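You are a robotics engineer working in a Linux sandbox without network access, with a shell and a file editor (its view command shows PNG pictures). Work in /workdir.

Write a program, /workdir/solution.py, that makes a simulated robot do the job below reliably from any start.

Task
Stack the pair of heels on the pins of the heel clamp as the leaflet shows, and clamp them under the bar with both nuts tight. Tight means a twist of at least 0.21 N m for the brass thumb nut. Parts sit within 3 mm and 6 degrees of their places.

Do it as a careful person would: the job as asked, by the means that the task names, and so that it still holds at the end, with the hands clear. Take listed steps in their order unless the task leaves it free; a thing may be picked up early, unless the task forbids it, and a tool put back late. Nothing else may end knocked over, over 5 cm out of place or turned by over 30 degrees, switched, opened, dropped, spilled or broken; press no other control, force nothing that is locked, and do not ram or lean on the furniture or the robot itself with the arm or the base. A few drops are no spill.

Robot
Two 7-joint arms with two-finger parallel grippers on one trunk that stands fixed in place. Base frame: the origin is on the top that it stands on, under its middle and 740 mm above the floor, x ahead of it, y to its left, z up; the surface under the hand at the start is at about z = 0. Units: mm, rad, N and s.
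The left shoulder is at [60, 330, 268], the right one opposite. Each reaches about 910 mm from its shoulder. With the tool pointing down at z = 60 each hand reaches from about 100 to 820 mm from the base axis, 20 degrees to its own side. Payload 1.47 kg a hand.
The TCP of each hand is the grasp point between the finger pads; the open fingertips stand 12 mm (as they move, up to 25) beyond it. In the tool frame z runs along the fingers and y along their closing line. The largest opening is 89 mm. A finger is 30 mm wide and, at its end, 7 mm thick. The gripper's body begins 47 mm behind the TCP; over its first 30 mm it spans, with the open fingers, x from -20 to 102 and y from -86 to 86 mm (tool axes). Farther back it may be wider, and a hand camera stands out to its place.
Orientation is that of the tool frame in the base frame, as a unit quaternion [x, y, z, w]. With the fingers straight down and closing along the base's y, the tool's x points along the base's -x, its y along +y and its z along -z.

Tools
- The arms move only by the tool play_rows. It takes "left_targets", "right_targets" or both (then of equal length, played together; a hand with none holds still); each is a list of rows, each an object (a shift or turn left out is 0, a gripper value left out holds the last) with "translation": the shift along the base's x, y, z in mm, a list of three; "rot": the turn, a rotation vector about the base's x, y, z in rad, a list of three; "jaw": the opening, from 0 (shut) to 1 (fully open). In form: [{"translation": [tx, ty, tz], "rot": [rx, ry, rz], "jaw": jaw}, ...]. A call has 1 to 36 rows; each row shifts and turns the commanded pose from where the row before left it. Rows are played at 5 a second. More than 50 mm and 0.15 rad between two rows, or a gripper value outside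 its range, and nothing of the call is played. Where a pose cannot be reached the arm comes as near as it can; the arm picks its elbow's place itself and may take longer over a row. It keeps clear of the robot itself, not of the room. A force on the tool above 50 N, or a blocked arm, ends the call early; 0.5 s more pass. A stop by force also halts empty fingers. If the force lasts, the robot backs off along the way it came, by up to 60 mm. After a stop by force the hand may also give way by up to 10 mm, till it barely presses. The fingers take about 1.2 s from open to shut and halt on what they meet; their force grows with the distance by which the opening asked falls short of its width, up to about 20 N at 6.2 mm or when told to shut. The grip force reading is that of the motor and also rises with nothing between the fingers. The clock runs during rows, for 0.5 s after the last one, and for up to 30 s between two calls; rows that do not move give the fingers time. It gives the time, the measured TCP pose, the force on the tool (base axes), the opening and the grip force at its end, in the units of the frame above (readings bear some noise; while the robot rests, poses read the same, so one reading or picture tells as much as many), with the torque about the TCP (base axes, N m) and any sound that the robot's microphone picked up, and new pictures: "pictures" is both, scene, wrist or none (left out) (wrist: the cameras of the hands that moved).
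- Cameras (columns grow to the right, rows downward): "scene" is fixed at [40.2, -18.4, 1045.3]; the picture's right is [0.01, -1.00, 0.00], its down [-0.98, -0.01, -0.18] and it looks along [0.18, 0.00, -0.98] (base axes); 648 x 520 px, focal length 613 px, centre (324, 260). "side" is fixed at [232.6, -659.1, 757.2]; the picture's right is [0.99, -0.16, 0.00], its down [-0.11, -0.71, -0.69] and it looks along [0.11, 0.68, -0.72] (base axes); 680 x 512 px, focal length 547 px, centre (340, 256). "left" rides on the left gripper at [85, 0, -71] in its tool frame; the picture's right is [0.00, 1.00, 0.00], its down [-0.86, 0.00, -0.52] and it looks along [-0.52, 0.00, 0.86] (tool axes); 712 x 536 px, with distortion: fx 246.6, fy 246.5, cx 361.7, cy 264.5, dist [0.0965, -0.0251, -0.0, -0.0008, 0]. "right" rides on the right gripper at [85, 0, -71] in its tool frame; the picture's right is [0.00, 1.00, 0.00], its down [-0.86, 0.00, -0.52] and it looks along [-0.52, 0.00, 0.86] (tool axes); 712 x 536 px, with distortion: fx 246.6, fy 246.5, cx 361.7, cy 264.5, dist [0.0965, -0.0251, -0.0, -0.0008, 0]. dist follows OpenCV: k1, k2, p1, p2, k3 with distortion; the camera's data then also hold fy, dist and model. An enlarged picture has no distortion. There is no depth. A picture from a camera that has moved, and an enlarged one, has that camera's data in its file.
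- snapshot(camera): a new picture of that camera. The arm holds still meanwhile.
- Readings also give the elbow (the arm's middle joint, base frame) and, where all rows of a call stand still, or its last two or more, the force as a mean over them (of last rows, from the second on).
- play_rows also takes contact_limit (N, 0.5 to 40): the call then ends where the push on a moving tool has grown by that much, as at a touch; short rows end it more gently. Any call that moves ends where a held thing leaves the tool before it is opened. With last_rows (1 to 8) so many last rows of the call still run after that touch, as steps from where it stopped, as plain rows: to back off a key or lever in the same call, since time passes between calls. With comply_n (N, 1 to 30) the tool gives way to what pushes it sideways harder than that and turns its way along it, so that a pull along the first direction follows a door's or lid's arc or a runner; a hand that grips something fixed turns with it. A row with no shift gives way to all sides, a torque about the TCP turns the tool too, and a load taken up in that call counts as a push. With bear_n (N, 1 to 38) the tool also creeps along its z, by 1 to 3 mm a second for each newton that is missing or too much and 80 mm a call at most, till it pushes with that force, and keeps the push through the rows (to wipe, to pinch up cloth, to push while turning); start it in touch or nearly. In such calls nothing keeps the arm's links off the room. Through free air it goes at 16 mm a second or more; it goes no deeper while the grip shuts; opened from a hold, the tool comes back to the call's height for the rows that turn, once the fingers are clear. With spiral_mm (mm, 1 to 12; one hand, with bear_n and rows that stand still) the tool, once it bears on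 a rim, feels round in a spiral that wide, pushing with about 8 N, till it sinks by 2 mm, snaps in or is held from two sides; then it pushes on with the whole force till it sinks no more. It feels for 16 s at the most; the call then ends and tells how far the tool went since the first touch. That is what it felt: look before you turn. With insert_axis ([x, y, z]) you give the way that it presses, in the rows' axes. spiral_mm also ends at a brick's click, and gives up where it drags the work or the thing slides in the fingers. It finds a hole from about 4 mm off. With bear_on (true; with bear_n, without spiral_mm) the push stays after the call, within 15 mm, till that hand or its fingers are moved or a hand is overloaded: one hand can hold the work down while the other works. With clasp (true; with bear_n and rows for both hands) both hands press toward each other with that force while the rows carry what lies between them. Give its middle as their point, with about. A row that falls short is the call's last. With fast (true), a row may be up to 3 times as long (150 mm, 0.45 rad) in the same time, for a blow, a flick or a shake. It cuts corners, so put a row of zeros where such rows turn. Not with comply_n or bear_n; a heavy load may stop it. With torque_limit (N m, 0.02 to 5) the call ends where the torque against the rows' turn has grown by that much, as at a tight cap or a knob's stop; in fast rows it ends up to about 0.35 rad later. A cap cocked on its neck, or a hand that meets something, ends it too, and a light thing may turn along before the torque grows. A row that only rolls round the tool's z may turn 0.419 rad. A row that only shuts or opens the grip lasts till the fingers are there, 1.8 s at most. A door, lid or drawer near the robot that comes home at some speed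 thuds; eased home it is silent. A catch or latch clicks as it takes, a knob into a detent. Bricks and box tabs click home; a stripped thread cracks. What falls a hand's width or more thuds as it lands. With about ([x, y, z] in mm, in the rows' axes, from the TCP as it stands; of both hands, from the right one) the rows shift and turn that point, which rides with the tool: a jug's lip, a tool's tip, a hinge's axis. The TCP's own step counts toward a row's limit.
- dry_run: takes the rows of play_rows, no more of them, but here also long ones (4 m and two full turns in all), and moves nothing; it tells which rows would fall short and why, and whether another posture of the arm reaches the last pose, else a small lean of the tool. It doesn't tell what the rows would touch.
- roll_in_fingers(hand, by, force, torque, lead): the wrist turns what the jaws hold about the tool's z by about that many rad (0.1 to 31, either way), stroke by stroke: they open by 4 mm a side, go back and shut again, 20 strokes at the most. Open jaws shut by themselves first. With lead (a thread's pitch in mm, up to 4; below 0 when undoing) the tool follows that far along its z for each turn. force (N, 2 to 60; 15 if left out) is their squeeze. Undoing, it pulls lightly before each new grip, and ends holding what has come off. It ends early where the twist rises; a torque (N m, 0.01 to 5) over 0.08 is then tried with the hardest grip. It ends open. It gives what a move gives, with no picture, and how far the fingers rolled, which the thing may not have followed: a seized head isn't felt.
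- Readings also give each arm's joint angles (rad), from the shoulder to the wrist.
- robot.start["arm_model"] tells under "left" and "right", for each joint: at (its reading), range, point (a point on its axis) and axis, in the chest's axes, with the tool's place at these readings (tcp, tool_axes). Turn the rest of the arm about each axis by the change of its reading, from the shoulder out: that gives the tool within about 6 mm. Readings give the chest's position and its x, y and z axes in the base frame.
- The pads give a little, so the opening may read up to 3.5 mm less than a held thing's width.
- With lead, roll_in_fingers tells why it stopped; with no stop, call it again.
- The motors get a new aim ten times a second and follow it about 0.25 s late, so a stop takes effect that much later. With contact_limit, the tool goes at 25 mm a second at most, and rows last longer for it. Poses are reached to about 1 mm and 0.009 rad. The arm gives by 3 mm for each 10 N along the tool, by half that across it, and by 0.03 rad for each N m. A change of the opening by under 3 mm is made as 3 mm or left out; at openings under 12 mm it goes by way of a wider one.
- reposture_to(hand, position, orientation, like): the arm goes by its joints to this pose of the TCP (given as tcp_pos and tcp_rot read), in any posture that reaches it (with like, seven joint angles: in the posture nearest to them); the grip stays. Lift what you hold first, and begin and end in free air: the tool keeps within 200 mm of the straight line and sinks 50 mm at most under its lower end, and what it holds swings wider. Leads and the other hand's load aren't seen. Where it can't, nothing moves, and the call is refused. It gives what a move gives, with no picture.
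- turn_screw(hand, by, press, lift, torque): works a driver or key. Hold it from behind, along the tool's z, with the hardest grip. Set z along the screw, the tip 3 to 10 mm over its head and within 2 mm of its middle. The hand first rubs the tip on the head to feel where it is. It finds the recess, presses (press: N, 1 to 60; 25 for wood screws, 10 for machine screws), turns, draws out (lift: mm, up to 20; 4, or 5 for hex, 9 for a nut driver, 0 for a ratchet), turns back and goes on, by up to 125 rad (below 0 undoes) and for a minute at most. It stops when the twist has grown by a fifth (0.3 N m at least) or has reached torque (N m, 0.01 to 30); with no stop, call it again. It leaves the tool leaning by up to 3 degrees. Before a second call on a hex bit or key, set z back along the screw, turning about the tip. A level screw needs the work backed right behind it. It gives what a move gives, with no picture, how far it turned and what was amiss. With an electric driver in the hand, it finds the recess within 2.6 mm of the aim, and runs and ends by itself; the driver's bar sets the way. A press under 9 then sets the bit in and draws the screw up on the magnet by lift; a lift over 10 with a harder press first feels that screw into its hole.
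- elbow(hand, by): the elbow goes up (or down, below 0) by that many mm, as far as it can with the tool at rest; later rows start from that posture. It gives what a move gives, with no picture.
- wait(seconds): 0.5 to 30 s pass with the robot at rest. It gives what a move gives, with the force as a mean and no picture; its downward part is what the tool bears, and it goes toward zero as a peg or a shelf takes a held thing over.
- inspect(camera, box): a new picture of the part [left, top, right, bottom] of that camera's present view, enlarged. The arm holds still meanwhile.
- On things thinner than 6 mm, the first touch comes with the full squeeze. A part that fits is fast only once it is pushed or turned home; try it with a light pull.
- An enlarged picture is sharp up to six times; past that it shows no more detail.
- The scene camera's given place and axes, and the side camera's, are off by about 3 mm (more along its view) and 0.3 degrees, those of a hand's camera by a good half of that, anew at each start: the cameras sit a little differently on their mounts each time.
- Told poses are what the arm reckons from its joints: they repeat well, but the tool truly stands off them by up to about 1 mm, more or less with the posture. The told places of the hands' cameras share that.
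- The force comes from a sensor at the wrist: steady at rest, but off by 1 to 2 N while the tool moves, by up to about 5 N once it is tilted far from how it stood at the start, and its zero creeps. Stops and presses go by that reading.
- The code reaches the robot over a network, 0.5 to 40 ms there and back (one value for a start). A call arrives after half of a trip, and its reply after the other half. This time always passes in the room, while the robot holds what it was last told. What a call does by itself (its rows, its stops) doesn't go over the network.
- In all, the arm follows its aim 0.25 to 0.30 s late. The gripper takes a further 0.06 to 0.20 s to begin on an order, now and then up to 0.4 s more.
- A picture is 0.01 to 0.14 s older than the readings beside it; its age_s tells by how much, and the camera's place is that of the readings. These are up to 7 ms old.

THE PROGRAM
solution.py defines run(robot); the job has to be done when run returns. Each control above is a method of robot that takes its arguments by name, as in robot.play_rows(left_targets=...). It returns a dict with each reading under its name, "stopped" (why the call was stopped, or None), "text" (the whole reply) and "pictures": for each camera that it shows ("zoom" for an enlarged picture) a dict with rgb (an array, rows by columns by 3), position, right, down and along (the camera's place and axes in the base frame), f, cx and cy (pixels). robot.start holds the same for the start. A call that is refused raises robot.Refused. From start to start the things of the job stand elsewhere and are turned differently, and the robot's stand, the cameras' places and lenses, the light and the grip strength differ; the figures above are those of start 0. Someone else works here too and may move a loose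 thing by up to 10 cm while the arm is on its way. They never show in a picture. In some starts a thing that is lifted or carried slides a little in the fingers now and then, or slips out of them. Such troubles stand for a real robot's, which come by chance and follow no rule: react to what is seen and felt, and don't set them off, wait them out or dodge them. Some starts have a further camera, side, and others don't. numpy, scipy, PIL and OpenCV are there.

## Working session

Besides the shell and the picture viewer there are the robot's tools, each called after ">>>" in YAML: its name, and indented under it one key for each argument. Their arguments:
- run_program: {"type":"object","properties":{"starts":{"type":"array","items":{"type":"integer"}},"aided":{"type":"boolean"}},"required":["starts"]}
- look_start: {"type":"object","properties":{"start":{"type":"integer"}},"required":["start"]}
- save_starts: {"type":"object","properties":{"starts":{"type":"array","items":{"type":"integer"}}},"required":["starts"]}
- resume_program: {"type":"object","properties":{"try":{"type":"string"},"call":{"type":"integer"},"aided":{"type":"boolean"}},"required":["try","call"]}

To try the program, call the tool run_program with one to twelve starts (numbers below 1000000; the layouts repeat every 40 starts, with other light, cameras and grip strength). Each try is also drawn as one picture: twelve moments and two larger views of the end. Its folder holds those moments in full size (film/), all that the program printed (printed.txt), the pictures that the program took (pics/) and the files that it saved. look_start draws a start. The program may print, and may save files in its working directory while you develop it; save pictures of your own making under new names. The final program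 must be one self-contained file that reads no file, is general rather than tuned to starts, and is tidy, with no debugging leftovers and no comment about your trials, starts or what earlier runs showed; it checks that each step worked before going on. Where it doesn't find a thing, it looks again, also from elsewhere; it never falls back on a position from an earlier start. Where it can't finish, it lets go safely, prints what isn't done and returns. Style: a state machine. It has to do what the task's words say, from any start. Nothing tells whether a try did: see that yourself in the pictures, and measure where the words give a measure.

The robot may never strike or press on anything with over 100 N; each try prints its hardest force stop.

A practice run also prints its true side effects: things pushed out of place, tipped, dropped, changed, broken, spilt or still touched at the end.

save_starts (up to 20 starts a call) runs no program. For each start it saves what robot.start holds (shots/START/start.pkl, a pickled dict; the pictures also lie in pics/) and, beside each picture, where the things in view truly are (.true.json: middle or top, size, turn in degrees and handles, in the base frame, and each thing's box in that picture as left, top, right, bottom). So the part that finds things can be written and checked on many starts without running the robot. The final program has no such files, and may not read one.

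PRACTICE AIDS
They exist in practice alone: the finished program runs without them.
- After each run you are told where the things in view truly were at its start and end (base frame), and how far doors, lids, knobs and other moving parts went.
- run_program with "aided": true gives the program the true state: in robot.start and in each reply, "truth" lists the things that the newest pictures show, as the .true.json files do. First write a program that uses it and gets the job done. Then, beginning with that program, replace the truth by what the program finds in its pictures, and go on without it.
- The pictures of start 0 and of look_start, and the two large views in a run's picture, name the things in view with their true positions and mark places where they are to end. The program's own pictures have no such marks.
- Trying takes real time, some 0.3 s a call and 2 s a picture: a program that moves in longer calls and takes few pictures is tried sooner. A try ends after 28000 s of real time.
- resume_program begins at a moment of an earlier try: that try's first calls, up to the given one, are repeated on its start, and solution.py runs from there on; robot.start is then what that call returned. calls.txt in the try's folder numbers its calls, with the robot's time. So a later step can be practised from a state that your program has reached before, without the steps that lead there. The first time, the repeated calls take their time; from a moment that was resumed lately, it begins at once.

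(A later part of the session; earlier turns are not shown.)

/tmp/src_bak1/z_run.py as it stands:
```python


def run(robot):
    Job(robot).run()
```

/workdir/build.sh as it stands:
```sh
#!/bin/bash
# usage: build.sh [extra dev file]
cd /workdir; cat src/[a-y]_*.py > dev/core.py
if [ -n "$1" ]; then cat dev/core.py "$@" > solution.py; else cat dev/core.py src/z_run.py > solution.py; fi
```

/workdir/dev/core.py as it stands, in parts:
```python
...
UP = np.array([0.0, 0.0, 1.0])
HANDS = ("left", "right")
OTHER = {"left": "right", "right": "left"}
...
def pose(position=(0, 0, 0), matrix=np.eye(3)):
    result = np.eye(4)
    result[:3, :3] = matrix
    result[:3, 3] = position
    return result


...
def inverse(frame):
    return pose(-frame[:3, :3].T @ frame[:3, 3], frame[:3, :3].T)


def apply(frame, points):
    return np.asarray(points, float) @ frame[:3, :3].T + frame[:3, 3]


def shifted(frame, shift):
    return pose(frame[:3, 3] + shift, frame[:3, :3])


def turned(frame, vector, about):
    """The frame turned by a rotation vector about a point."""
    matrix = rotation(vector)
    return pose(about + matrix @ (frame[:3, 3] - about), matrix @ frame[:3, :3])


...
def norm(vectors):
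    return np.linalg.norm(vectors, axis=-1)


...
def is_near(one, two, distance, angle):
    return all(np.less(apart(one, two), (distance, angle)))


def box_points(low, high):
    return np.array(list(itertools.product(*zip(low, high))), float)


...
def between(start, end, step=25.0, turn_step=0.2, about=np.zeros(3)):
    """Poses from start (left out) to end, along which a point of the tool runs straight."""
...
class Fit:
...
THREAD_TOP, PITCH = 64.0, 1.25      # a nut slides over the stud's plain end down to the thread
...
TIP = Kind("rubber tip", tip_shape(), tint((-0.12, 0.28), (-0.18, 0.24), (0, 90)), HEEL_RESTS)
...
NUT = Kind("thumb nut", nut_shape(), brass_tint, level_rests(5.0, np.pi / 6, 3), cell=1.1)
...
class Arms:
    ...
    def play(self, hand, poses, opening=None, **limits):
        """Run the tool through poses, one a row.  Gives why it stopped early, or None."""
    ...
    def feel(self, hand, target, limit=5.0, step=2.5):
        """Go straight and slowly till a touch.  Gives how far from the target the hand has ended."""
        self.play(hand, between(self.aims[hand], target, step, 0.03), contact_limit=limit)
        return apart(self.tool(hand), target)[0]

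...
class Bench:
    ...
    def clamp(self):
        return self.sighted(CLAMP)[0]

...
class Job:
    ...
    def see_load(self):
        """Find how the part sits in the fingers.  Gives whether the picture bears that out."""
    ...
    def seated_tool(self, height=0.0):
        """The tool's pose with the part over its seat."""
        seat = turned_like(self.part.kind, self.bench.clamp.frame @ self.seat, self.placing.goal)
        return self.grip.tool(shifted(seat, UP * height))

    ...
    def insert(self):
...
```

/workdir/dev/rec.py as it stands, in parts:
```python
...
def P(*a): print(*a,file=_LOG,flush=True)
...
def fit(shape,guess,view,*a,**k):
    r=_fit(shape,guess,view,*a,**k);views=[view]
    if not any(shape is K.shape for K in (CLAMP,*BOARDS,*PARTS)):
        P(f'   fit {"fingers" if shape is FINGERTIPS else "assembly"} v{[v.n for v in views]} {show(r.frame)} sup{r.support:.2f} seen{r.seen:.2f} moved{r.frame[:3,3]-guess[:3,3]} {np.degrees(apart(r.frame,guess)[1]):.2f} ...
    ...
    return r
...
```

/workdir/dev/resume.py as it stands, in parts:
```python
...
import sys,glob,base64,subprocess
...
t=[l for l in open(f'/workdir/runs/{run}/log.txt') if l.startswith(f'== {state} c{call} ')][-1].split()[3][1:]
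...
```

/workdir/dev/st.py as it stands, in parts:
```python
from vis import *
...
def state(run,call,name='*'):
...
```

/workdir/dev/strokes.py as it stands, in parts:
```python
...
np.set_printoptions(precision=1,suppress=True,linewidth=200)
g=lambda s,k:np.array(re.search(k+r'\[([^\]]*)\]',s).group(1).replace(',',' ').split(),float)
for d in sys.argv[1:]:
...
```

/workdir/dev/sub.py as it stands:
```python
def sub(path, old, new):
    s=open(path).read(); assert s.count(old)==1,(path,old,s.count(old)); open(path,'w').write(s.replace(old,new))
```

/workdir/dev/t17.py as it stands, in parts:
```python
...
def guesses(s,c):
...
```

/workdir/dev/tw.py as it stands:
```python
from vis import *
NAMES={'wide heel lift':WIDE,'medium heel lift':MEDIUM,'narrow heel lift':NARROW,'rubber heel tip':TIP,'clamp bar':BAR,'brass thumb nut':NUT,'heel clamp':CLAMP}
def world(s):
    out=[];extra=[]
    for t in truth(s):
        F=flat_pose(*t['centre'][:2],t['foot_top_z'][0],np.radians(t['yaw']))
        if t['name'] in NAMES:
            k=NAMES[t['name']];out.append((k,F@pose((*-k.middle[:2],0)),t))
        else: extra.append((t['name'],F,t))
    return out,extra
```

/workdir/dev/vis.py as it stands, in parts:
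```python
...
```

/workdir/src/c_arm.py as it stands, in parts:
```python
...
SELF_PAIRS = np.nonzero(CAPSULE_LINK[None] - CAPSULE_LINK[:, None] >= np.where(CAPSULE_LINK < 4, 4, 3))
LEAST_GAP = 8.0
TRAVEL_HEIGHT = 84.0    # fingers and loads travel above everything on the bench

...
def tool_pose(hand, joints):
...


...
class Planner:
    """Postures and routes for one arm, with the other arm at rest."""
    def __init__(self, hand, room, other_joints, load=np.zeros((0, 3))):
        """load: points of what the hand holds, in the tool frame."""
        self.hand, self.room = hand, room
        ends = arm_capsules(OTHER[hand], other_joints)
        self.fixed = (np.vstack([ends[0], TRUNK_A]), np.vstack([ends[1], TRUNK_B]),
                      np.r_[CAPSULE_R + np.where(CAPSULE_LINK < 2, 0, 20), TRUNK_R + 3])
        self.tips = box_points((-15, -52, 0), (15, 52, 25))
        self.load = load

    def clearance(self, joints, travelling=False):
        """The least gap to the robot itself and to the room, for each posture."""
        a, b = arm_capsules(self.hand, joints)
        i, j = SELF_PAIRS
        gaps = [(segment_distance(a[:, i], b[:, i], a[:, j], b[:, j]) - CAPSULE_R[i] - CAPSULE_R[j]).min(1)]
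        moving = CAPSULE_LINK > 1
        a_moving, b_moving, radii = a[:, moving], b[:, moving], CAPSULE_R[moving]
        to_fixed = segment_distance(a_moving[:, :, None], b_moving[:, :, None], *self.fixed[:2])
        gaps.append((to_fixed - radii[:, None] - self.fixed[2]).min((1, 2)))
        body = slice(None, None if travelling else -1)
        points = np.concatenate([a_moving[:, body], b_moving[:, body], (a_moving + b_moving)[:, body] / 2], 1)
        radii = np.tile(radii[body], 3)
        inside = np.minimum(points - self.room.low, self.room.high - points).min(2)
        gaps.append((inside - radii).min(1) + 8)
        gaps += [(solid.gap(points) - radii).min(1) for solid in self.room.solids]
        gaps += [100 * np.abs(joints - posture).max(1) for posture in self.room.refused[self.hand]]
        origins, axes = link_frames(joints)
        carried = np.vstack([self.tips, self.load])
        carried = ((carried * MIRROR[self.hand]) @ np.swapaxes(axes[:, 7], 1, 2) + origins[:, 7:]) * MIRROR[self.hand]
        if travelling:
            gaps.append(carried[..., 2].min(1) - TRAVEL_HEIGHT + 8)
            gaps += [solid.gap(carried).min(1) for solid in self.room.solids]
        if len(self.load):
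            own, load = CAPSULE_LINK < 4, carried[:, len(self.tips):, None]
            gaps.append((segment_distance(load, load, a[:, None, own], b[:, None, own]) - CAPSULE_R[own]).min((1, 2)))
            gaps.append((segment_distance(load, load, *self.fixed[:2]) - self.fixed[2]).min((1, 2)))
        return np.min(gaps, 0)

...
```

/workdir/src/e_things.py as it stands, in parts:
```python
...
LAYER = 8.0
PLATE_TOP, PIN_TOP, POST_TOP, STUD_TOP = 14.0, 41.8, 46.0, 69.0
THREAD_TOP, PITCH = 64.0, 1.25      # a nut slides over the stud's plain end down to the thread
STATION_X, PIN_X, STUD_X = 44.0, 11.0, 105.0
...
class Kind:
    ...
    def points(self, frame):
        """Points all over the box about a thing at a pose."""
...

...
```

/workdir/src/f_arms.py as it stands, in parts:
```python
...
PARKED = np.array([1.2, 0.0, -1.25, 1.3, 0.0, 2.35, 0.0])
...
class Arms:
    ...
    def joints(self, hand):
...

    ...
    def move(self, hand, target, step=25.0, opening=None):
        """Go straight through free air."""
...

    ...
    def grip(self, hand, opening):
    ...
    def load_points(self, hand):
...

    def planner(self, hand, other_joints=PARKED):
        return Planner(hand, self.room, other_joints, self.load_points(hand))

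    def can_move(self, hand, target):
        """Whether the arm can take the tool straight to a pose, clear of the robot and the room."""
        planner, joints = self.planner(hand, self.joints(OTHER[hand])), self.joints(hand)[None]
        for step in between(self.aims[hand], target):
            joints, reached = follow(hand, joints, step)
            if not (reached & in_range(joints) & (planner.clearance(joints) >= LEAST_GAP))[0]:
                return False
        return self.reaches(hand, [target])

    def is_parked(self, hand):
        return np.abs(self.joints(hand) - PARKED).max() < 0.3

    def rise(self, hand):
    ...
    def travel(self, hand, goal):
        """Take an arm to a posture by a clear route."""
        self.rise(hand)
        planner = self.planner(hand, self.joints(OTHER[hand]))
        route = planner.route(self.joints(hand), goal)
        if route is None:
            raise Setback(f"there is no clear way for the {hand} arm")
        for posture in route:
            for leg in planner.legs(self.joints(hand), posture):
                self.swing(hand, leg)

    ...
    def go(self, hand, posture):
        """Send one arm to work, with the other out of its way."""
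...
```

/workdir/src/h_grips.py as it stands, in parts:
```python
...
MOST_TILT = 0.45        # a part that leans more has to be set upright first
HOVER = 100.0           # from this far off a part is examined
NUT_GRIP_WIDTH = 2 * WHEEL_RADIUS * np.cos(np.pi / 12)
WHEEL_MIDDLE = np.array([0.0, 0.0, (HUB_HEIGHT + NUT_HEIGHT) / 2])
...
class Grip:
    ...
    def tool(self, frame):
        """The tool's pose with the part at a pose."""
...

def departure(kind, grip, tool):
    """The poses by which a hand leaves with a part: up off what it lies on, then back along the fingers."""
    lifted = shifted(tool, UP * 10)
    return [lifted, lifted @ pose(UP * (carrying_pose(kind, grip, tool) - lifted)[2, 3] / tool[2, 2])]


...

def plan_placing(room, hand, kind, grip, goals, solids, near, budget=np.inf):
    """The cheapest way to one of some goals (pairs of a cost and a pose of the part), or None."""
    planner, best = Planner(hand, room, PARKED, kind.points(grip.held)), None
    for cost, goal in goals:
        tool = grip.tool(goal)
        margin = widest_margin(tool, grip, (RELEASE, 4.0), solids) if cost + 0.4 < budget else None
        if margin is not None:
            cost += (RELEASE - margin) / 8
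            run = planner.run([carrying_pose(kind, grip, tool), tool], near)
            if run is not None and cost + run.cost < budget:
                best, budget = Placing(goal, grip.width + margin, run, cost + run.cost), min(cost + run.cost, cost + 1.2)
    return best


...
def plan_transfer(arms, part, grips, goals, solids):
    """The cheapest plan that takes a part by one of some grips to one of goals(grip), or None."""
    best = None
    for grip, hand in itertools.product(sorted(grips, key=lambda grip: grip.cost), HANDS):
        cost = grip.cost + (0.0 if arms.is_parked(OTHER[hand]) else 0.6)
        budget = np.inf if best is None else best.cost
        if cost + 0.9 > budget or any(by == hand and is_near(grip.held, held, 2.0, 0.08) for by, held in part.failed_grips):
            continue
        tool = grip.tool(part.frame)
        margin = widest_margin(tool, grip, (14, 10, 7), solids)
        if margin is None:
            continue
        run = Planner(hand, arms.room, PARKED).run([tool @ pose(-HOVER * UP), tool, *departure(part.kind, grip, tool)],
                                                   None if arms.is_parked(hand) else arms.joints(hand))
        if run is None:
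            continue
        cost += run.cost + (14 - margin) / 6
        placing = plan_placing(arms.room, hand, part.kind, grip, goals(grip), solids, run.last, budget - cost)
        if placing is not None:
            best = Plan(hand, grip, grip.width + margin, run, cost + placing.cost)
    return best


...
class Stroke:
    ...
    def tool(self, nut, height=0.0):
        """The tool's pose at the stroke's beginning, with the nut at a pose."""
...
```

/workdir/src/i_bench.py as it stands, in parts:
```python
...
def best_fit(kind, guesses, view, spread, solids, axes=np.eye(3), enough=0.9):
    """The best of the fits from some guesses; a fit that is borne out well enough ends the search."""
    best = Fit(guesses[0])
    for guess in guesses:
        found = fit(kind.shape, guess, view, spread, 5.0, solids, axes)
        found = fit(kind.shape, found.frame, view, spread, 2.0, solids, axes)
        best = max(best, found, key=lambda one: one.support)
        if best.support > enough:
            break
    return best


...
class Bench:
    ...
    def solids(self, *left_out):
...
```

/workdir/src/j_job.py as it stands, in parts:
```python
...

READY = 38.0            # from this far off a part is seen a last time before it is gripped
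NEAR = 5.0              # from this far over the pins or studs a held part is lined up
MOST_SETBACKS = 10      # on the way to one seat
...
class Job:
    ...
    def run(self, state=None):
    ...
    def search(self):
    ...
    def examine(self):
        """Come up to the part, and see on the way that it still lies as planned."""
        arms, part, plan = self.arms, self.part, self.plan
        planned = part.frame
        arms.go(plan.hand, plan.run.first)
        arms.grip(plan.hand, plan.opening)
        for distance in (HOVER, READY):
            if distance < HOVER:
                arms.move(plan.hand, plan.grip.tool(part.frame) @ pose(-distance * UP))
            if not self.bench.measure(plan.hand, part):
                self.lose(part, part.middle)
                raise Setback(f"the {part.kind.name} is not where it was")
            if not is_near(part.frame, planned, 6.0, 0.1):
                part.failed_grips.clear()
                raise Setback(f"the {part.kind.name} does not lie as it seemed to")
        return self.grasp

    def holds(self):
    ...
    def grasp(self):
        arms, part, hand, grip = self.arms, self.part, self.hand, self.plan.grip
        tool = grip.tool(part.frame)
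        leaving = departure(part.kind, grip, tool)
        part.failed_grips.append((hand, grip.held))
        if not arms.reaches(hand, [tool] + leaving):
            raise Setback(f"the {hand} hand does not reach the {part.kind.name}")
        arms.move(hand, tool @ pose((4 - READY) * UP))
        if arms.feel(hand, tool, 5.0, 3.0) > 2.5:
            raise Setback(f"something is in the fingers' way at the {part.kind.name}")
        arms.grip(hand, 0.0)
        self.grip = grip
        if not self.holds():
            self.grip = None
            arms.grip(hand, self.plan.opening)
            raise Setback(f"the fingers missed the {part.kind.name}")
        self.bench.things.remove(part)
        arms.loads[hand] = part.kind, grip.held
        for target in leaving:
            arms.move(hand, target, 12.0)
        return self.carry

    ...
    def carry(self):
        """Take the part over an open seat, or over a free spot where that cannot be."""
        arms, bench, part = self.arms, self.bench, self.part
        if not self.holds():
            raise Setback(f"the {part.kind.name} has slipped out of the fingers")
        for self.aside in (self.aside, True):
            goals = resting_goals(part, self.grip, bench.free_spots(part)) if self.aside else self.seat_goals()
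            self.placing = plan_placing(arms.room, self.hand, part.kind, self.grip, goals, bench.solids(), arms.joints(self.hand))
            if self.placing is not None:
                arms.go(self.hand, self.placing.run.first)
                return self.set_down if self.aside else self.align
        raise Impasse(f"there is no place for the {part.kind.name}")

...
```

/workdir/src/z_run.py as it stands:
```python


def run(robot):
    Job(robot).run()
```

```bash
cd /workdir/dev && cat > /tmp/e1.py <<'EOF'
from sub import sub
S='/workdir/src/'
sub(S+'i_bench.py','''    """The best of the fits from some guesses; a fit that is borne out well enough ends the search."""
    best = Fit(guesses[0])
    for guess in guesses:
        found = fit(kind.shape, guess, view, spread, 5.0, solids, axes)
        found = fit(kind.shape, found.frame, view, spread, 2.0, solids, axes)
        best = max(best, found, key=lambda one: one.support)
        if best.support > enough:
            break
    return best
''','''    """The best of the fits from some guesses, the likeliest first; one that is good enough ends the search."""
    best = close = fit(kind.shape, guesses[0], view, spread, 1.5, solids, axes)
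    for guess in guesses:
        found = fit(kind.shape, guess, view, spread, 5.0, solids, axes)
        found = fit(kind.shape, found.frame, view, spread, 2.0, solids, axes)
        if found.support > max(best.support, close.support + 0.05) or is_near(found.frame, best.frame, 0.5, 0.01):
            best = found
        if best.support > enough:
            break
    return best
''')
sub(S+'e_things.py','14.0, 41.8, 46.0, 69.0','14.0, 41.8, 46.0, 65.0')
sub(S+'e_things.py',"# a nut slides over the stud's plain end down to the thread","# a nut that is set on a stud's coned end comes to rest on the thread")
sub(S+'f_arms.py','''    def planner(self, hand, other_joints=PARKED):
        return Planner(hand, self.room, other_joints, self.load_points(hand))
''','''    def planner(self, hand, load=None):
        """A planner for a hand and its load, with the other arm as it stands once it is parked."""
        other = self.joints(OTHER[hand]) if self.is_parked(OTHER[hand]) else PARKED
        return Planner(hand, self.room, other, self.load_points(hand) if load is None else load)
''')
sub(S+'f_arms.py','''        planner, joints = self.planner(hand, self.joints(OTHER[hand])), self.joints(hand)[None]
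''','''        planner, joints = self.planner(hand), self.joints(hand)[None]
''')
sub(S+'f_arms.py','''        return np.abs(self.joints(hand) - PARKED).max() < 0.3
''','''        """With the upper arm upright, the robot shares out the turn between joints 1 and 3 as it likes."""
        return is_near(self.tool(hand), tool_pose(hand, PARKED), 20.0, 0.1)
''')
sub(S+'f_arms.py','''        planner = self.planner(hand, self.joints(OTHER[hand]))
        route = planner.route(self.joints(hand), goal)
        if route is None:
''','''        planner = Planner(hand, self.room, self.joints(OTHER[hand]), self.load_points(hand))
        route = planner.route(self.joints(hand), goal)
        if route is None:
''')
sub(S+'h_grips.py','''def departure(kind, grip, tool):''','''def approach(tool):
    """The poses from which a hand examines a part on its way to a grip: the first one at the travelling height."""
    hover = tool @ pose(-HOVER * UP)
    return [shifted(hover, UP * max(TRAVEL_HEIGHT + 4 - apply(hover, TIP_POINTS)[:, 2].min(), 0)), tool @ pose(-READY * UP)]


def departure(kind, grip, tool):''')
sub(S+'h_grips.py','''HOVER = 100.0           # from this far off a part is examined
''','''HOVER, READY = 100.0, 38.0      # from this far off a part is examined, and seen a last time
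''')
sub(S+'j_job.py','''READY = 38.0            # from this far off a part is seen a last time before it is gripped
''','')
sub(S+'c_arm.py','''        self.tips = box_points((-15, -52, 0), (15, 52, 25))
''','')
sub(S+'c_arm.py','np.vstack([self.tips, self.load])','np.vstack([TIP_POINTS, self.load])')
sub(S+'c_arm.py','len(self.tips)','len(TIP_POINTS)')
sub(S+'c_arm.py','''LEAST_GAP = 8.0
''','''TIP_POINTS = box_points((-15, -52, 0), (15, 52, 25))    # about the fingertips at any opening
LEAST_GAP = 8.0
''')
sub(S+'h_grips.py','''def plan_placing(room, hand, kind, grip, goals, solids, near, budget=np.inf):''','''def plan_placing(arms, hand, kind, grip, goals, solids, near, budget=np.inf):''')
sub(S+'h_grips.py','''Planner(hand, room, PARKED, kind.points(grip.held)), None''','''arms.planner(hand, kind.points(grip.held)), None''')
sub(S+'h_grips.py','''        run = Planner(hand, arms.room, PARKED).run([tool @ pose(-HOVER * UP), tool, *departure(part.kind, grip, tool)],
                                                   None if arms.is_parked(hand) else arms.joints(hand))
''','''        run = arms.planner(hand).run([*approach(tool), tool, *departure(part.kind, grip, tool)],
                                     None if arms.is_parked(hand) else arms.joints(hand))
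''')
sub(S+'h_grips.py','plan_placing(arms.room, hand,','plan_placing(arms, hand,')
sub(S+'j_job.py','''            self.placing = plan_placing(arms.room, self.hand, part.kind, self.grip, goals, bench.solids(), arms.joints(self.hand))
            if self.placing is not None:
''','''            self.placing = plan_placing(arms, hand, part.kind, self.grip, goals, bench.solids(), arms.joints(hand))
            if self.placing is not None and arms.planner(hand).route(arms.joints(hand), self.placing.run.first):
''')
sub(S+'j_job.py','''                arms.go(self.hand, self.placing.run.first)
''','''                arms.go(hand, self.placing.run.first)
''')
sub(S+'j_job.py','''        arms, bench, part = self.arms, self.bench, self.part
        if not self.holds():''','''        arms, bench, part, hand = self.arms, self.bench, self.part, self.hand
        if not self.holds():''')
sub(S+'j_job.py','''        planned = part.frame
        arms.go(plan.hand, plan.run.first)
''','''        planned = part.frame
        part.failed_grips.append((plan.hand, plan.grip.held))
        arms.go(plan.hand, plan.run.first)
''')
sub(S+'j_job.py','''        part.failed_grips.append((hand, grip.held))
''','')
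sub(S+'j_job.py','''        for distance in (HOVER, READY):
            if distance < HOVER:
                arms.move(plan.hand, plan.grip.tool(part.frame) @ pose(-distance * UP))
''','''        for closely in (False, True):
            if closely:
                arms.move(plan.hand, approach(plan.grip.tool(part.frame))[-1])
''')
EOF
python3 /tmp/e1.py && cd .. && ./build.sh dev/rec.py src/z_run.py && cat dev/t8.py; grep -n "== insert" runs/027_start164/log.txt | tail -2
```

```text
Traceback (most recent call last):
  File "/tmp/e1.py", line 1, in <module>
    from sub import sub
ModuleNotFoundError: No module named 'sub'
grep: runs/027_start164/log.txt: No such file or directory
```

```bash
cd /workdir/dev && python3 - < /tmp/e1.py && cd .. && ./build.sh dev/rec.py src/z_run.py && cat dev/t8.py; grep -n "== insert" /workdir/runs/027_start164/log.txt | tail -2
```

```text
from tw import *
class R: Refused=Exception
def truthframe(k,F,t,boards):
    """rough true pose; tilted parts lean on the nearest board edge"""
    if not t['tilt']: return F
    if k is NUT and S0[0] in NT: return NT[S0[0]]
    mid=np.array(t['centre']);tl=np.radians(t['tilt'])
    b=min(boards,key=lambda b:norm(b.middle-mid));loc=apply(inverse(b.frame),mid)[:2];g=np.abs(loc)-b.kind.high[:2];ax=g.argmax();out=b.frame[:3,ax]*np.sign(loc[ax])
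    G=turned(F,np.cross(UP,out)*tl,apply(F,k.middle));return shifted(G,UP*(0.2-k.shape.corners(G)[:,2].min())) if k is not BAR else shifted(F,UP*(8-F[2,3]))
S0=[0];NT={int(n.split(':')[0]):f for n,f in load('/workdir/dev/nutT.pkl')[0].items() if n.endswith(':14')}
def setup(s):
    S0[0]=s
    W,X=world(s);r=R();r.start=load(f'shots/{s}/start.pkl');J=Job(r);A=J.arms;B=J.bench
    t=[t for n,F,t in X if 'leaf' in n][0];A.room.solids=[leaflet_solid(t['centre'][0]-96.5,t['centre'][1])];B.middle=t['centre'][1]
    for h in HANDS:A.readings[h+'_joint angles']=PARKED
    A.room.take_in(np.array([F[:3,3] for k,F,t in W]),200)
    boards=[Sighting(BOARDS[0 if 'lift' in n else 1],F@flat_pose(0,0,0,np.pi/2),1) for n,F,t in X if 'board' in n]
    B.things=boards+[Sighting(k,truthframe(k,F,t,boards),1) for k,F,t in W];return J
if __name__=='__main__':
  for s in (map(int,sys.argv[2:]) if len(sys.argv)>2 else range(int(sys.argv[1]),40,2)):
    J=setup(s);B=J.bench;A=J.arms;L=f'{s}';t0=time.time()
    for _ in range(16):
        kind,seats=B.next_step()
        if kind is None or not B.sighted(kind):break
        for J.aside,J.part in itertools.product((False,True),B.sighted(kind)):
            J.plan=J.plan_aside() if J.aside else J.plan_mounting()
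            if J.plan:break
        p=J.plan
        if not p: L+=f' NONE({kind.name}{J.part.middle.round()})';B.things.remove(J.part);B.mounted.append((kind,seats[0]));continue
        B.things.remove(J.part)
        pl=plan_placing(A.room,p.hand,kind,p.grip,resting_goals(J.part,p.grip,B.free_spots(J.part)) if J.aside else J.seat_goals(),B.solids(),p.run.last)
        L+=f' {p.hand[0]}{p.grip.cost:.1f}/{p.cost:.1f}'
        if J.aside: L+=f'ASIDE{J.part.middle[:2].round()}>{show(pl.goal).round()}';J.part.frame=levelled(pl.goal,apply(pl.goal,kind.middle));B.things.append(J.part)
        else: B.mounted.append((kind,min(seats,key=lambda seat: apart(B.clamp.frame@seat,pl.goal)[0])))
    print(L,f'({time.time()-t0:.0f}s)',flush=True)
473:== insert c334 t571.6 cpu182 thumb nut 
513:== insert c361 t622.0 cpu202 thumb nut 
```

```bash
cd /workdir && python3 - <<'EOF'
import sys;sys.path.insert(0,'dev')
from sub import sub
sub('dev/t8.py',"    for h in HANDS:A.readings[h+'_joint angles']=PARKED\n","""    for h in HANDS:
        q=PARKED+np.array([-1,0,1,0,0,0,0])*float(os.environ.get('SPLIT',0));T=tool_pose(h,q)
        A.readings[h+'_joint angles']=q;A.readings[h+'_tcp_pos']=T[:3,3];A.readings[h+'_tcp_rot']=Rotation.from_matrix(T[:3,:3]).as_quat()
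""")
sub('dev/t8.py',"from tw import *\n","from tw import *\nimport os\n")
sub('dev/t8.py',"plan_placing(A.room,","plan_placing(A,")
sub('dev/t8.py',"        L+=f' {p.hand[0]}{p.grip.cost:.1f}/{p.cost:.1f}'\n","""        L+=f' {p.hand[0]}{p.grip.cost:.1f}/{p.cost:.1f}'
        if not A.planner(p.hand).route(A.joints(p.hand),p.run.first):L+='NOROUTE1'
        if not A.planner(p.hand,kind.points(p.grip.held)).route(p.run.last,pl.run.first):L+='NOROUTE2'
""")
EOF
cat > dev/p_catch.py <<'EOF'
def main(job):
    arms,hand=job.arms,job.hand;seat=job.bench.clamp.frame@job.seat
    def truth():
        return [(t['centre'],t.get('tilt')) for t in arms.readings.get('truth',[]) if 'nut' in t['name'] and t['centre'][2]>40]
    def z(): return apply(inverse(seat),(arms.tool(hand)@job.grip.held)[:3,3])+UP*job.seat[2,3]
    def turn(a):
        T=arms.aims[hand];ax=(T@job.grip.held)[:3,3]
        return [shifted(turned(T,-UP*t,ax),-UP*PITCH*t/2/np.pi) for t in np.linspace(0,a,int(abs(a)/0.1)+2)[1:]]
    def pull():
        r=arms.play(hand,between(arms.aims[hand],shifted(arms.aims[hand],UP*4),0.7),contact_limit=4.0);return bool(r)
    X,Y=arms.tool(hand)[:3,0],arms.tool(hand)[:3,1]
    for dx,dy in ((0,0),(1,0),(-1,0),(0,1),(0,-1),(2,0),(-2,0),(0,2),(0,-2)):
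        off=X*dx+Y*dy
        arms.move(hand,shifted(job.seated_tool(69-job.seat[2,3]),off));job.see_load()
        arms.move(hand,shifted(job.seated_tool(68-job.seat[2,3]),off))
        def down(): arms.feel(hand,shifted(arms.aims[hand],UP*(61.5-z()[2])),4.0,1.0)
        down();z0=z();job.see_load()
        P('## off',dx,dy,'touch',z0,'seen',z(),truth())
        c=pull();P('## caught at once',c,z())
        if not c:
            down();P('## touch',z());arms.play(hand,[shifted(arms.aims[hand],-UP*0.7)])
            s=arms.play(hand,turn(0.8),torque_limit=0.15);job.see_load();P('## turned',s,z(),truth())
            c=pull();P('## caught after turn',c,z())
            s=arms.play(hand,turn(-0.8),torque_limit=0.2)
        k=0
        while c and k<2:
            if k: arms.play(hand,turn(-0.5),torque_limit=0.2)
            c=pull();P('## still caught',k,c,z());k+=1
        if c: P('## stuck');return
EOF
./build.sh; (SPLIT=0.9 nohup python3 dev/t8.py 0 > /tmp/t8_0.txt 2>&1; SPLIT=0.9 nohup python3 dev/t8.py 1 > /tmp/t8_1.txt 2>&1) > /dev/null 2>&1 &
sleep 3; cd /workdir; python3 dev/resume.py 027_start164 334 dev/p_catch.py; cd dev; python3 - <<'EOF'
from st import *
job=state('027_start164',334,'insert');print(job.arms.joints(job.hand))
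EOF
```

```text
/workdir/runs/027_start164/s0334_insert.pkl insert calls at that time: ['367 571.6 s play_rows', '368 571.6 s inspect']
[ 1.85 -0.33 -0.79  2.69  2.8  -0.72 -1.69]
```

>>> resume_program:
  try: "027_start164"
  call: 368
  aided: true

```text
start 164: the program ran to its end; ended at 577 s after 9 calls; force stops 0; side effects: hl nut0 is still touched; picture: runs/029_start164/film.png
truly, at the start (base frame, mm): heel clamp middle [197.0, -286.0, 32.0], turned 100.0 degrees; wide heel lift middle [206.0, -86.0, 12.0], turned -83.0 degrees; wide heel lift middle [377.0, 36.0, 12.0], turned 153.0 degrees; medium heel lift middle [405.0, -63.0, 12.0], turned -3.0 degrees; medium heel lift middle [293.0, 6.0, 12.0], turned -98.0 degrees; narrow heel lift middle [308.0, -89.0, 12.0], turned -16.0 degrees; narrow heel lift middle [172.0, 11.0, 12.0], turned 90.0 degrees; rubber heel tip middle [106.0, -495.0, 4.0], turned 127.0 degrees; rubber heel tip middle [284.0, -479.0, 12.0], turned -160.0 degrees; clamp bar middle [321.0, -587.0, 13.0], turned -177.0 degrees; brass thumb nut middle [347.0, -515.0, 17.0], turned -94.0 degrees; brass thumb nut middle [401.0, -493.0, 17.0], turned -90.0 degrees; lift board middle [293.0, -40.0, 4.0], turned -90.0 degrees; heel leaflet middle [543.0, -290.0, 133.0], turned -90.0 degrees; yellow cloth middle [357.0, -779.0, 16.0], its own corners [[312.0, -783.0, 19.0], [338.0, -894.0, 1.0], [311.0, -731.0, 11.0], [391.0, -708.0, 5.0]], 23% lying open; clamp parts board middle [293.0, -530.0, 4.0], turned -90.0 degrees
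truly, at the end (base frame, mm): heel clamp middle [197.0, -286.0, 32.0], turned 100.0 degrees; wide heel lift middle [186.0, -243.0, 18.0], turned 100.0 degrees; wide heel lift middle [200.0, -330.0, 18.0], turned 100.0 degrees; medium heel lift middle [202.0, -330.0, 26.0], turned 100.0 degrees; medium heel lift middle [187.0, -243.0, 26.0], turned 100.0 degrees; narrow heel lift middle [204.0, -330.0, 34.0], turned 100.0 degrees; narrow heel lift middle [189.0, -243.0, 34.0], turned 100.0 degrees; rubber heel tip middle [205.0, -329.0, 42.0], turned 102.0 degrees; rubber heel tip middle [189.0, -243.0, 42.0], turned 100.0 degrees; clamp bar middle [197.0, -285.0, 51.0], turned 100.0 degrees; brass thumb nut middle [179.0, -182.0, 72.0], turned 19.0 degrees; brass thumb nut middle [401.0, -493.0, 17.0], turned -90.0 degrees; lift board middle [293.0, -40.0, 4.0], turned -90.0 degrees; heel leaflet middle [543.0, -290.0, 133.0], turned -90.0 degrees; clamp parts board middle [293.0, -530.0, 4.0], turned -90.0 degrees
```

```bash
cd /workdir; cut -c1-260 runs/029_start164/log.txt; cat /tmp/t8_0.txt | cut -c1-250
```

```text
   c335 t569.2 play r n1 d[ 0.15 -0.21 -4.92] r[-0.  -0.1 -0.2]  -> [179.1, -181.4, 96.3] F[-0.3, -0.3, -0.2] T[0.05, -0.04, 0.02] o28.8 g23.9 
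   fit thumb nut v[1] [ 179.48 -181.16   69.04  129.69    0.73] sup0.89 seen0.82 moved[-0.3   0.05 -0.09] 0.3
   c337 t570.2 play r n1 d[ 0.27 -0.04 -0.91] r[-0.  -0.  -0.3]  -> [179.9, -181.0, 96.1] F[-0.3, -0.2, -0.4] T[0.03, -0.04, 0.01] o28.8 g24.3 
   c338 t571.9 play r n8 d[ 0.    0.   -7.22] r[0. 0. 0.] {'contact_limit': 4.0} -> [179.7, -181.4, 91.5] F[-0.7, -0.6, 0.6] T[0.04, -0.08, 0.01] o27.6 g24.1 stopped in row 6 (right hand): the force on the tool changed by as much as was asked; the commanded po
   fit thumb nut v[2] [ 179.39 -181.09   64.29  136.17    0.76] sup0.95 seen0.72 moved[-0.69  0.06  0.05] 6.5
## off 0 0 touch [ 0.06 -0.78 64.12] seen [ 0.24 -0.11 64.18] [([179.0, -182.0, 72.0], 0)]
   c340 t573.4 play r n6 d[0. 0. 4.] r[0. 0. 0.] {'contact_limit': 4.0} -> [179.7, -181.4, 91.5] F[-0.7, -0.5, 0.2] T[0.04, -0.07, 0.01] o27.6 g23.8 stopped in row 4 (right hand): the force on the tool changed by as much as was asked; the commanded pose now li
## caught at once True [ 0.24 -0.11 64.18]
   c341 t574.6 play r n6 d[0. 0. 4.] r[0. 0. 0.] {'contact_limit': 4.0} -> [179.7, -181.4, 91.5] F[-0.8, -0.4, 0.3] T[0.03, -0.08, 0.01] o27.6 g23.8 stopped in row 4 (right hand): the force on the tool changed by as much as was asked; the commanded pose now li
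## still caught 0 True [ 0.24 -0.11 64.18]
   c342 t575.7 play r n6 d[0.11 0.19 0.1 ] r[ 0.  -0.  28.6] {'torque_limit': 0.2} -> [179.9, -181.3, 91.4] F[-0.9, -0.5, 0.8] T[0.06, -0.01, -0.01] o28.0 g23.9 stopped in row 3 (right hand): the torque grew by the amount asked; the commanded pose is now the m
   c343 t577.0 play r n6 d[0. 0. 4.] r[0. 0. 0.] {'contact_limit': 4.0} -> [179.9, -181.3, 91.4] F[-0.2, -0.4, 0.3] T[0.02, -0.02, -0.01] o28.0 g24.1 stopped in row 4 (right hand): the force on the tool changed by as much as was asked; the commanded pose now l
## still caught 1 True [ 0.23 -0.3  64.08]
## stuck
0 r0.0/0.6 l0.0/1.4 r0.0/0.8 r0.7/2.0NOROUTE1 l0.0/0.7 r0.7/3.5 r0.0/2.6 l0.0/0.8 r0.0/0.2 r0.0/0.2 l0.0/0.6 (28s)
2 l2.2/3.5 r0.0/1.2 l0.0/0.9 r0.0/0.5 l0.0/0.3 r0.0/0.5 r0.0/0.6 r0.0/1.5 r0.0/0.6 r1.2/1.4 r2.2/3.1 (67s)
4 l0.7/1.8 l0.7/2.4 l0.0/1.5 l0.7/2.3 l0.0/1.3 l0.7/1.9 r0.0/3.1 r0.7/2.9 r3.0/5.2 r0.0/1.3 r0.0/1.4 (90s)
6 r0.0/1.5 l0.0/0.5 l0.0/1.6 l1.5/1.9 l0.0/0.7 l5.7/7.7ASIDE[174. 419.]>[ 299.  405.    8. -123.    0.] l0.0/0.8 l2.2/3.7 l0.0/0.4 l0.0/0.7 r1.2/1.6 l0.0/0.7 (37s)
8 l0.0/1.9 l0.0/1.1 l0.0/0.3 l0.0/1.1 l0.0/0.2 l0.0/1.1 r0.9/4.0 r0.0/1.6 r0.0/1.7 r0.0/0.5 r0.3/1.0ASIDE[ 343. -397.]>[ 340. -395.    1.   66.    0.] r0.0/2.0 (36s)
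10 l3.7/4.7 l0.0/0.3 l0.0/0.2 l0.0/0.3 l0.0/0.1 l0.0/0.5 r0.0/2.8 r0.0/1.5 r0.0/0.6 r0.0/0.2 r0.0/0.6 (28s)
12 l0.0/1.7 r0.0/0.4 l0.0/1.0 r0.0/0.5 l0.0/0.5 r0.0/1.9 r0.7/2.4 r1.5/2.1 r0.0/0.7 r0.0/0.1 r0.0/1.3 (41s)
14 l3.7/5.9 r0.0/1.3 l0.0/0.2 l0.0/1.3 l0.0/0.2 l0.0/2.7 r1.5/2.6 l6.0/9.1ASIDE[ 160. -302.]>[ 300.    9.    8. -168.    0.] l0.0/1.2 r0.0/1.7 r0.0/0.2 r0.0/2.6 (72s)
16 l0.0/0.2 l5.7/8.2ASIDE[108. -23.]>[317.  72.   8. -97.   0.] l0.0/0.7 l0.0/0.5 l0.0/0.7 l0.0/0.3 l1.6/3.6 r1.5/4.7 r0.0/2.5 r0.0/1.4 r0.0/0.4 r0.0/2.6 (45s)
18 l0.0/1.3 l0.7/2.2 r0.0/1.1 l0.7/2.0 l0.0/0.6 r0.7/1.7 r0.7/2.8 l0.0/1.4 r0.0/0.3 l0.0/0.4 l0.0/0.6 (19s)
20 l3.7/4.6 l0.0/0.3 l0.0/0.4 r0.9/2.0NOROUTE1 l0.0/0.7 l0.0/1.4 l0.9/2.7 l0.0/0.4 l0.0/0.2 l0.0/0.3 l0.0/0.7 (17s)
22 r0.0/0.2 l0.0/1.8 l0.0/0.1 l0.0/1.9 l0.0/0.7 r0.7/3.9 l0.0/1.5 l0.0/1.1 r0.0/0.3 l0.0/0.7 l0.0/3.9ASIDE[ 431. -228.]>[ 377. -236.   11.   44.   20.] r0.0/0.3 (27s)
24 r0.0/1.0 l0.0/0.6 l0.0/0.2 r0.0/0.3 l0.0/0.3 r3.0/4.6 l0.7/0.9 l0.0/0.2 r0.0/0.3 l0.0/0.9 l0.0/0.8 (9s)
26 r0.0/0.7 l0.0/1.1 l0.0/0.4 l0.0/0.8 l0.0/0.7 r0.7/2.6 l0.0/0.4 l0.0/0.6 r0.0/0.3 l0.0/0.3 l0.0/0.7 (10s)
28 r0.7/1.3 l0.0/0.7 l0.0/1.0 l0.0/0.5 l0.0/0.4 l0.0/0.5 l0.9/1.2 r0.0/1.3 r1.5/2.1 r0.0/0.5 r0.0/1.4 (13s)
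30 l0.7/3.1 l0.0/0.6 r0.0/0.3 l0.0/0.4 l0.0/0.2 r1.5/3.2 r0.0/3.2 l0.0/0.2 r0.0/0.4 r0.0/0.3 l0.0/0.6 (14s)
32 l1.6/3.8 l0.0/0.2 l0.0/0.7 l0.0/0.3 l0.0/0.3 r0.0/0.4 r3.7/6.5 l1.5/2.0NOROUTE1 r0.0/0.8 r0.0/0.4 r0.0/1.6 (23s)
34 l0.0/0.8 r0.0/1.1 l0.0/0.3 r0.0/0.4 l0.0/0.4 r0.0/0.4 r0.0/2.0 r0.0/1.5 r0.0/1.1 r0.0/0.3 r2.2/3.5 (45s)
36 l0.7/2.8 r0.0/0.7 l0.0/0.5 r0.0/0.6 l0.0/0.3 l0.9/2.8 r2.2/4.8 r1.5/2.7 r0.0/0.7 r0.0/0.3 r0.0/1.3 (29s)
38 l0.0/1.1 l0.0/1.9 l0.0/0.3 l0.0/0.8 l0.0/0.3 l0.0/0.5 r1.5/2.6 r0.7/2.7 r0.0/1.4 r0.0/0.5 r0.5/1.1ASIDE[ 155. -571.]>[ 180. -571.    0. -163.    0.] r0.0/0.7 (25s)
```

```bash
cd /workdir/dev; cat > t43.py <<'EOF'
from st import *
import re,sys
E=[];D=[]
for d in sorted(sum((glob.glob(f'/workdir/runs/{r}_*') for r in sys.argv[1:]),[])):
    L=open(d+'/log.txt').read().split('\n');r=d.split('/')[-1]
    for i,l in enumerate(L):
        if l.startswith('== insert'):
            c=int(l.split()[2][1:]);job=state(r,c,'insert');k=job.part.kind
            g=lambda s,k:np.array(re.search(k+r'\[([^\]]*)\]',s).group(1).replace(',',' ').split(),float)
            a,b=L[i+1],L[i+2]
            if 'contact' not in b:continue
            T=job.seated_tool();p0,p1=g(a,'-> '),g(b,'-> ')
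            e0,e1=(p0-T[:3,3])[:2],(p1-T[:3,3])[:2]
            n=0
            while not L[i+1+n].startswith('=='):n+=1
            if k in(TIP,NUT):
                E.append(np.r_[e0,e1])
                ax=T[:2,:2]
                print(r[2:3],r[-3:],k.name[-3:],job.hand[0],'above',e0@ax,'touch',e1@ax,f'|{norm(e1):.1f}| z{p1[2]-T[2,3]+job.seat[2,3]:.1f}','calls',n)
E=np.array(E);print(E.std(0),np.corrcoef(E.T).round(2))
EOF
python3 t43.py 027 023
```

```text
3 120 tip l above [-0.49 -0.01] touch [0.14 0.04] |0.1| z41.7 calls 4
3 120 tip l above [-0.25  0.41] touch [-0.08  0.27] |0.3| z42.3 calls 4
3 120 tip l above [-0.04 -0.19] touch [ 0.27 -0.58] |0.6| z39.9 calls 4
3 120 tip l above [ 0.07 -0.01] touch [0.28 0.04] |0.3| z41.7 calls 4
3 120 tip l above [-0.35 -0.  ] touch [-0.03  0.02] |0.0| z42.2 calls 4
3 120 tip l above [-0.04  0.05] touch [0.27 0.07] |0.3| z39.7 calls 4
3 120 tip l above [ 0.56 -0.02] touch [ 1.21 -0.28] |1.2| z38.8 calls 4
3 120 nut l above [-0.3  -0.12] touch [ 0.01 -0.14] |0.1| z66.5 calls 4
3 120 nut l above [ 0.51 -0.53] touch [ 0.6  -0.03] |0.6| z67.2 calls 4
3 120 nut l above [ 0.47 -0.31] touch [ 0.84 -0.45] |1.0| z65.4 calls 4
3 120 nut r above [-0.32 -0.04] touch [0.17 0.27] |0.3| z64.7 calls 4
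3 121 tip r above [-0.99 -0.09] touch [ 0.19 -0.36] |0.4| z42.0 calls 4
3 121 tip r above [-0.63 -0.09] touch [-0.12 -0.14] |0.2| z39.6 calls 4
3 121 tip r above [-0.12 -0.31] touch [ 0.17 -0.4 ] |0.4| z38.6 calls 4
3 122 tip r above [-0.52  0.61] touch [0.22 0.26] |0.3| z39.2 calls 4
3 122 tip r above [-0.18 -0.13] touch [ 0.62 -0.19] |0.7| z39.3 calls 4
3 122 nut r above [-0.5  -0.57] touch [-0.14 -0.17] |0.2| z64.3 calls 4
3 125 tip r above [ 0.12 -0.49] touch [ 0.76 -0.53] |0.9| z38.8 calls 4
3 125 tip r above [0.34 0.55] touch [0.98 0.15] |1.0| z39.2 calls 4
3 125 nut r above [ 0.34 -0.03] touch [-0.4  -0.45] |0.6| z64.5 calls 4
3 130 tip r above [ 0.98 -0.12] touch [ 1.14 -0.24] |1.2| z39.4 calls 4
3 130 tip r above [0.19 0.4 ] touch [0.31 0.56] |0.6| z41.4 calls 4
3 130 tip r above [-0.06 -0.53] touch [ 0.46 -0.05] |0.5| z38.5 calls 4
3 130 nut r above [-0.13 -0.19] touch [-0.72  0.19] |0.7| z64.3 calls 4
3 130 nut r above [-0.36  0.24] touch [-0.45 -0.19] |0.5| z63.7 calls 4
3 134 tip r above [ 0.45 -0.42] touch [ 0.76 -0.49] |0.9| z39.4 calls 4
3 134 tip l above [0.21 0.9 ] touch [0.17 0.3 ] |0.3| z41.2 calls 4
3 134 tip l above [-0.47  0.82] touch [ 0.41 -0.4 ] |0.6| z41.2 calls 4
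3 134 tip l above [-0.03 -0.18] touch [0.89 0.03] |1.0| z38.4 calls 4
3 134 nut r above [-0.01  0.4 ] touch [-0.49 -0.37] |0.6| z63.2 calls 4
3 134 nut r above [ 0.48 -0.03] touch [-0.05 -0.1 ] |0.1| z64.7 calls 4
3 136 tip r above [ 0.06 -0.04] touch [ 0.56 -0.06] |0.6| z39.0 calls 4
3 136 tip r above [ 0.08 -0.22] touch [ 0.07 -0.42] |0.4| z38.2 calls 4
3 136 nut r above [-0.54 -0.86] touch [0.12 0.04] |0.1| z63.9 calls 4
3 136 nut r above [-0.27  0.16] touch [ 0.21 -0.14] |0.3| z64.0 calls 4
3 137 tip l above [-0.02 -0.21] touch [ 1.04 -0.02] |1.0| z39.2 calls 4
3 137 tip l above [-0.3   0.93] touch [0.16 0.39] |0.4| z38.8 calls 4
3 137 nut l above [0.05 0.52] touch [-0.42  0.14] |0.4| z63.9 calls 4
3 137 nut r above [1.45 1.75] touch [1.4  0.26] |1.4| z63.8 calls 4
3 154 tip r above [0.3  0.43] touch [0.62 0.45] |0.8| z39.1 calls 4
3 154 tip r above [-0.35 -0.51] touch [-0.47 -0.58] |0.8| z38.4 calls 4
3 156 tip r above [-0.55 -0.71] touch [-1.02 -0.3 ] |1.1| z43.0 calls 4
3 156 tip r above [-0.74  0.27] touch [-0.18 -0.19] |0.3| z38.6 calls 4
3 156 tip r above [0.51 0.63] touch [0.26 0.3 ] |0.4| z38.8 calls 4
3 156 nut r above [-0.04  0.12] touch [-0.46  0.05] |0.5| z64.2 calls 4
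3 156 nut r above [ 0.53 -0.05] touch [ 0.33 -0.03] |0.3| z64.2 calls 4
7 161 tip r above [0.02 0.39] touch [ 0.67 -0.23] |0.7| z39.5 calls 4
7 161 tip r above [ 0.26 -0.01] touch [ 0.39 -0.26] |0.5| z41.3 calls 7
7 161 nut r above [-0.05 -0.41] touch [ 0.36 -0.1 ] |0.4| z63.6 calls 4
7 161 nut r above [-0.62  0.76] touch [-0.15  0.57] |0.6| z66.6 calls 7
7 162 tip r above [-0.92  0.45] touch [ 0.32 -0.01] |0.3| z39.0 calls 4
7 162 tip r above [-0.35  0.95] touch [0.41 0.19] |0.5| z39.2 calls 4
7 162 nut r above [-0.26  0.37] touch [0.13 0.24] |0.3| z64.4 calls 4
7 162 nut r above [-0.07 -0.22] touch [ 0.42 -0.07] |0.4| z63.8 calls 4
7 164 tip r above [0.52 0.26] touch [ 0.67 -0.02] |0.7| z39.1 calls 4
7 164 tip r above [ 0.59 -0.3 ] touch [1.02 0.17] |1.0| z39.5 calls 4
7 164 tip l above [0.4 0.3] touch [ 0.87 -0.14] |0.9| z41.0 calls 16
7 164 nut r above [-0.59 -0.83] touch [-0.67 -0.62] |0.9| z65.5 calls 4
7 164 nut l above [0.76 0.5 ] touch [ 0.35 -0.03] |0.3| z64.8 calls 4
7 169 tip r above [ 0.12 -0.61] touch [ 0.13 -0.41] |0.4| z39.0 calls 4
7 169 tip r above [0.08 0.52] touch [0.59 0.19] |0.7| z38.4 calls 4
7 169 nut r above [0.22 1.45] touch [-0.32  0.7 ] |0.8| z64.7 calls 4
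7 169 nut r above [0.41 0.75] touch [0.19 0.72] |0.7| z63.0 calls 4
7 171 tip r above [0.54 0.58] touch [ 0.95 -0.18] |1.0| z38.7 calls 4
7 173 tip r above [ 0.6  -0.55] touch [ 0.47 -0.06] |0.5| z39.3 calls 4
7 173 tip r above [-0.13 -0.26] touch [0.11 0.07] |0.1| z38.6 calls 4
7 173 nut r above [-0.12 -0.  ] touch [-0.15 -0.14] |0.2| z63.3 calls 4
7 173 nut r above [ 0.33 -0.11] touch [0.67 0.36] |0.8| z64.6 calls 4
7 176 tip r above [ 0.71 -0.73] touch [ 0.73 -0.23] |0.8| z38.3 calls 4
7 176 tip r above [0.07 0.2 ] touch [ 0.06 -0.29] |0.3| z38.7 calls 4
7 176 nut r above [0.08 0.2 ] touch [ 1.02 -0.26] |1.0| z64.3 calls 4
7 176 nut r above [0.56 0.12] touch [0.2  0.48] |0.5| z64.2 calls 4
7 179 tip r above [0.47 0.12] touch [ 0.16 -0.07] |0.2| z39.7 calls 4
7 182 tip l above [-0.17 -0.2 ] touch [0.24 0.37] |0.4| z41.8 calls 16
7 182 tip l above [ 0.57 -0.29] touch [ 0.74 -0.4 ] |0.8| z39.0 calls 4
7 182 nut l above [-0.43 -0.36] touch [-0.31 -0.11] |0.3| z64.0 calls 4
7 182 nut r above [0.34 0.33] touch [-0.35  0.21] |0.4| z63.0 calls 4
7 185 tip r above [-0.47  0.32] touch [0.45 0.32] |0.6| z38.7 calls 4
7 194 tip r above [ 0.41 -0.78] touch [-0.01 -0.04] |0.0| z41.5 calls 10
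7 194 tip r above [-0.36  0.07] touch [0.58 0.42] |0.7| z40.7 calls 13
7 194 nut r above [0.53 0.43] touch [1.05 0.28] |1.1| z65.4 calls 4
7 194 nut r above [-0.32  0.74] touch [-0.46  0.34] |0.6| z64.3 calls 4
[0.46 0.48 0.44 0.41] [[ 1.   -0.19  0.5  -0.11]
 [-0.19  1.   -0.2   0.54]
 [ 0.5  -0.2   1.   -0.04]
 [-0.11  0.54 -0.04  1.  ]]
```

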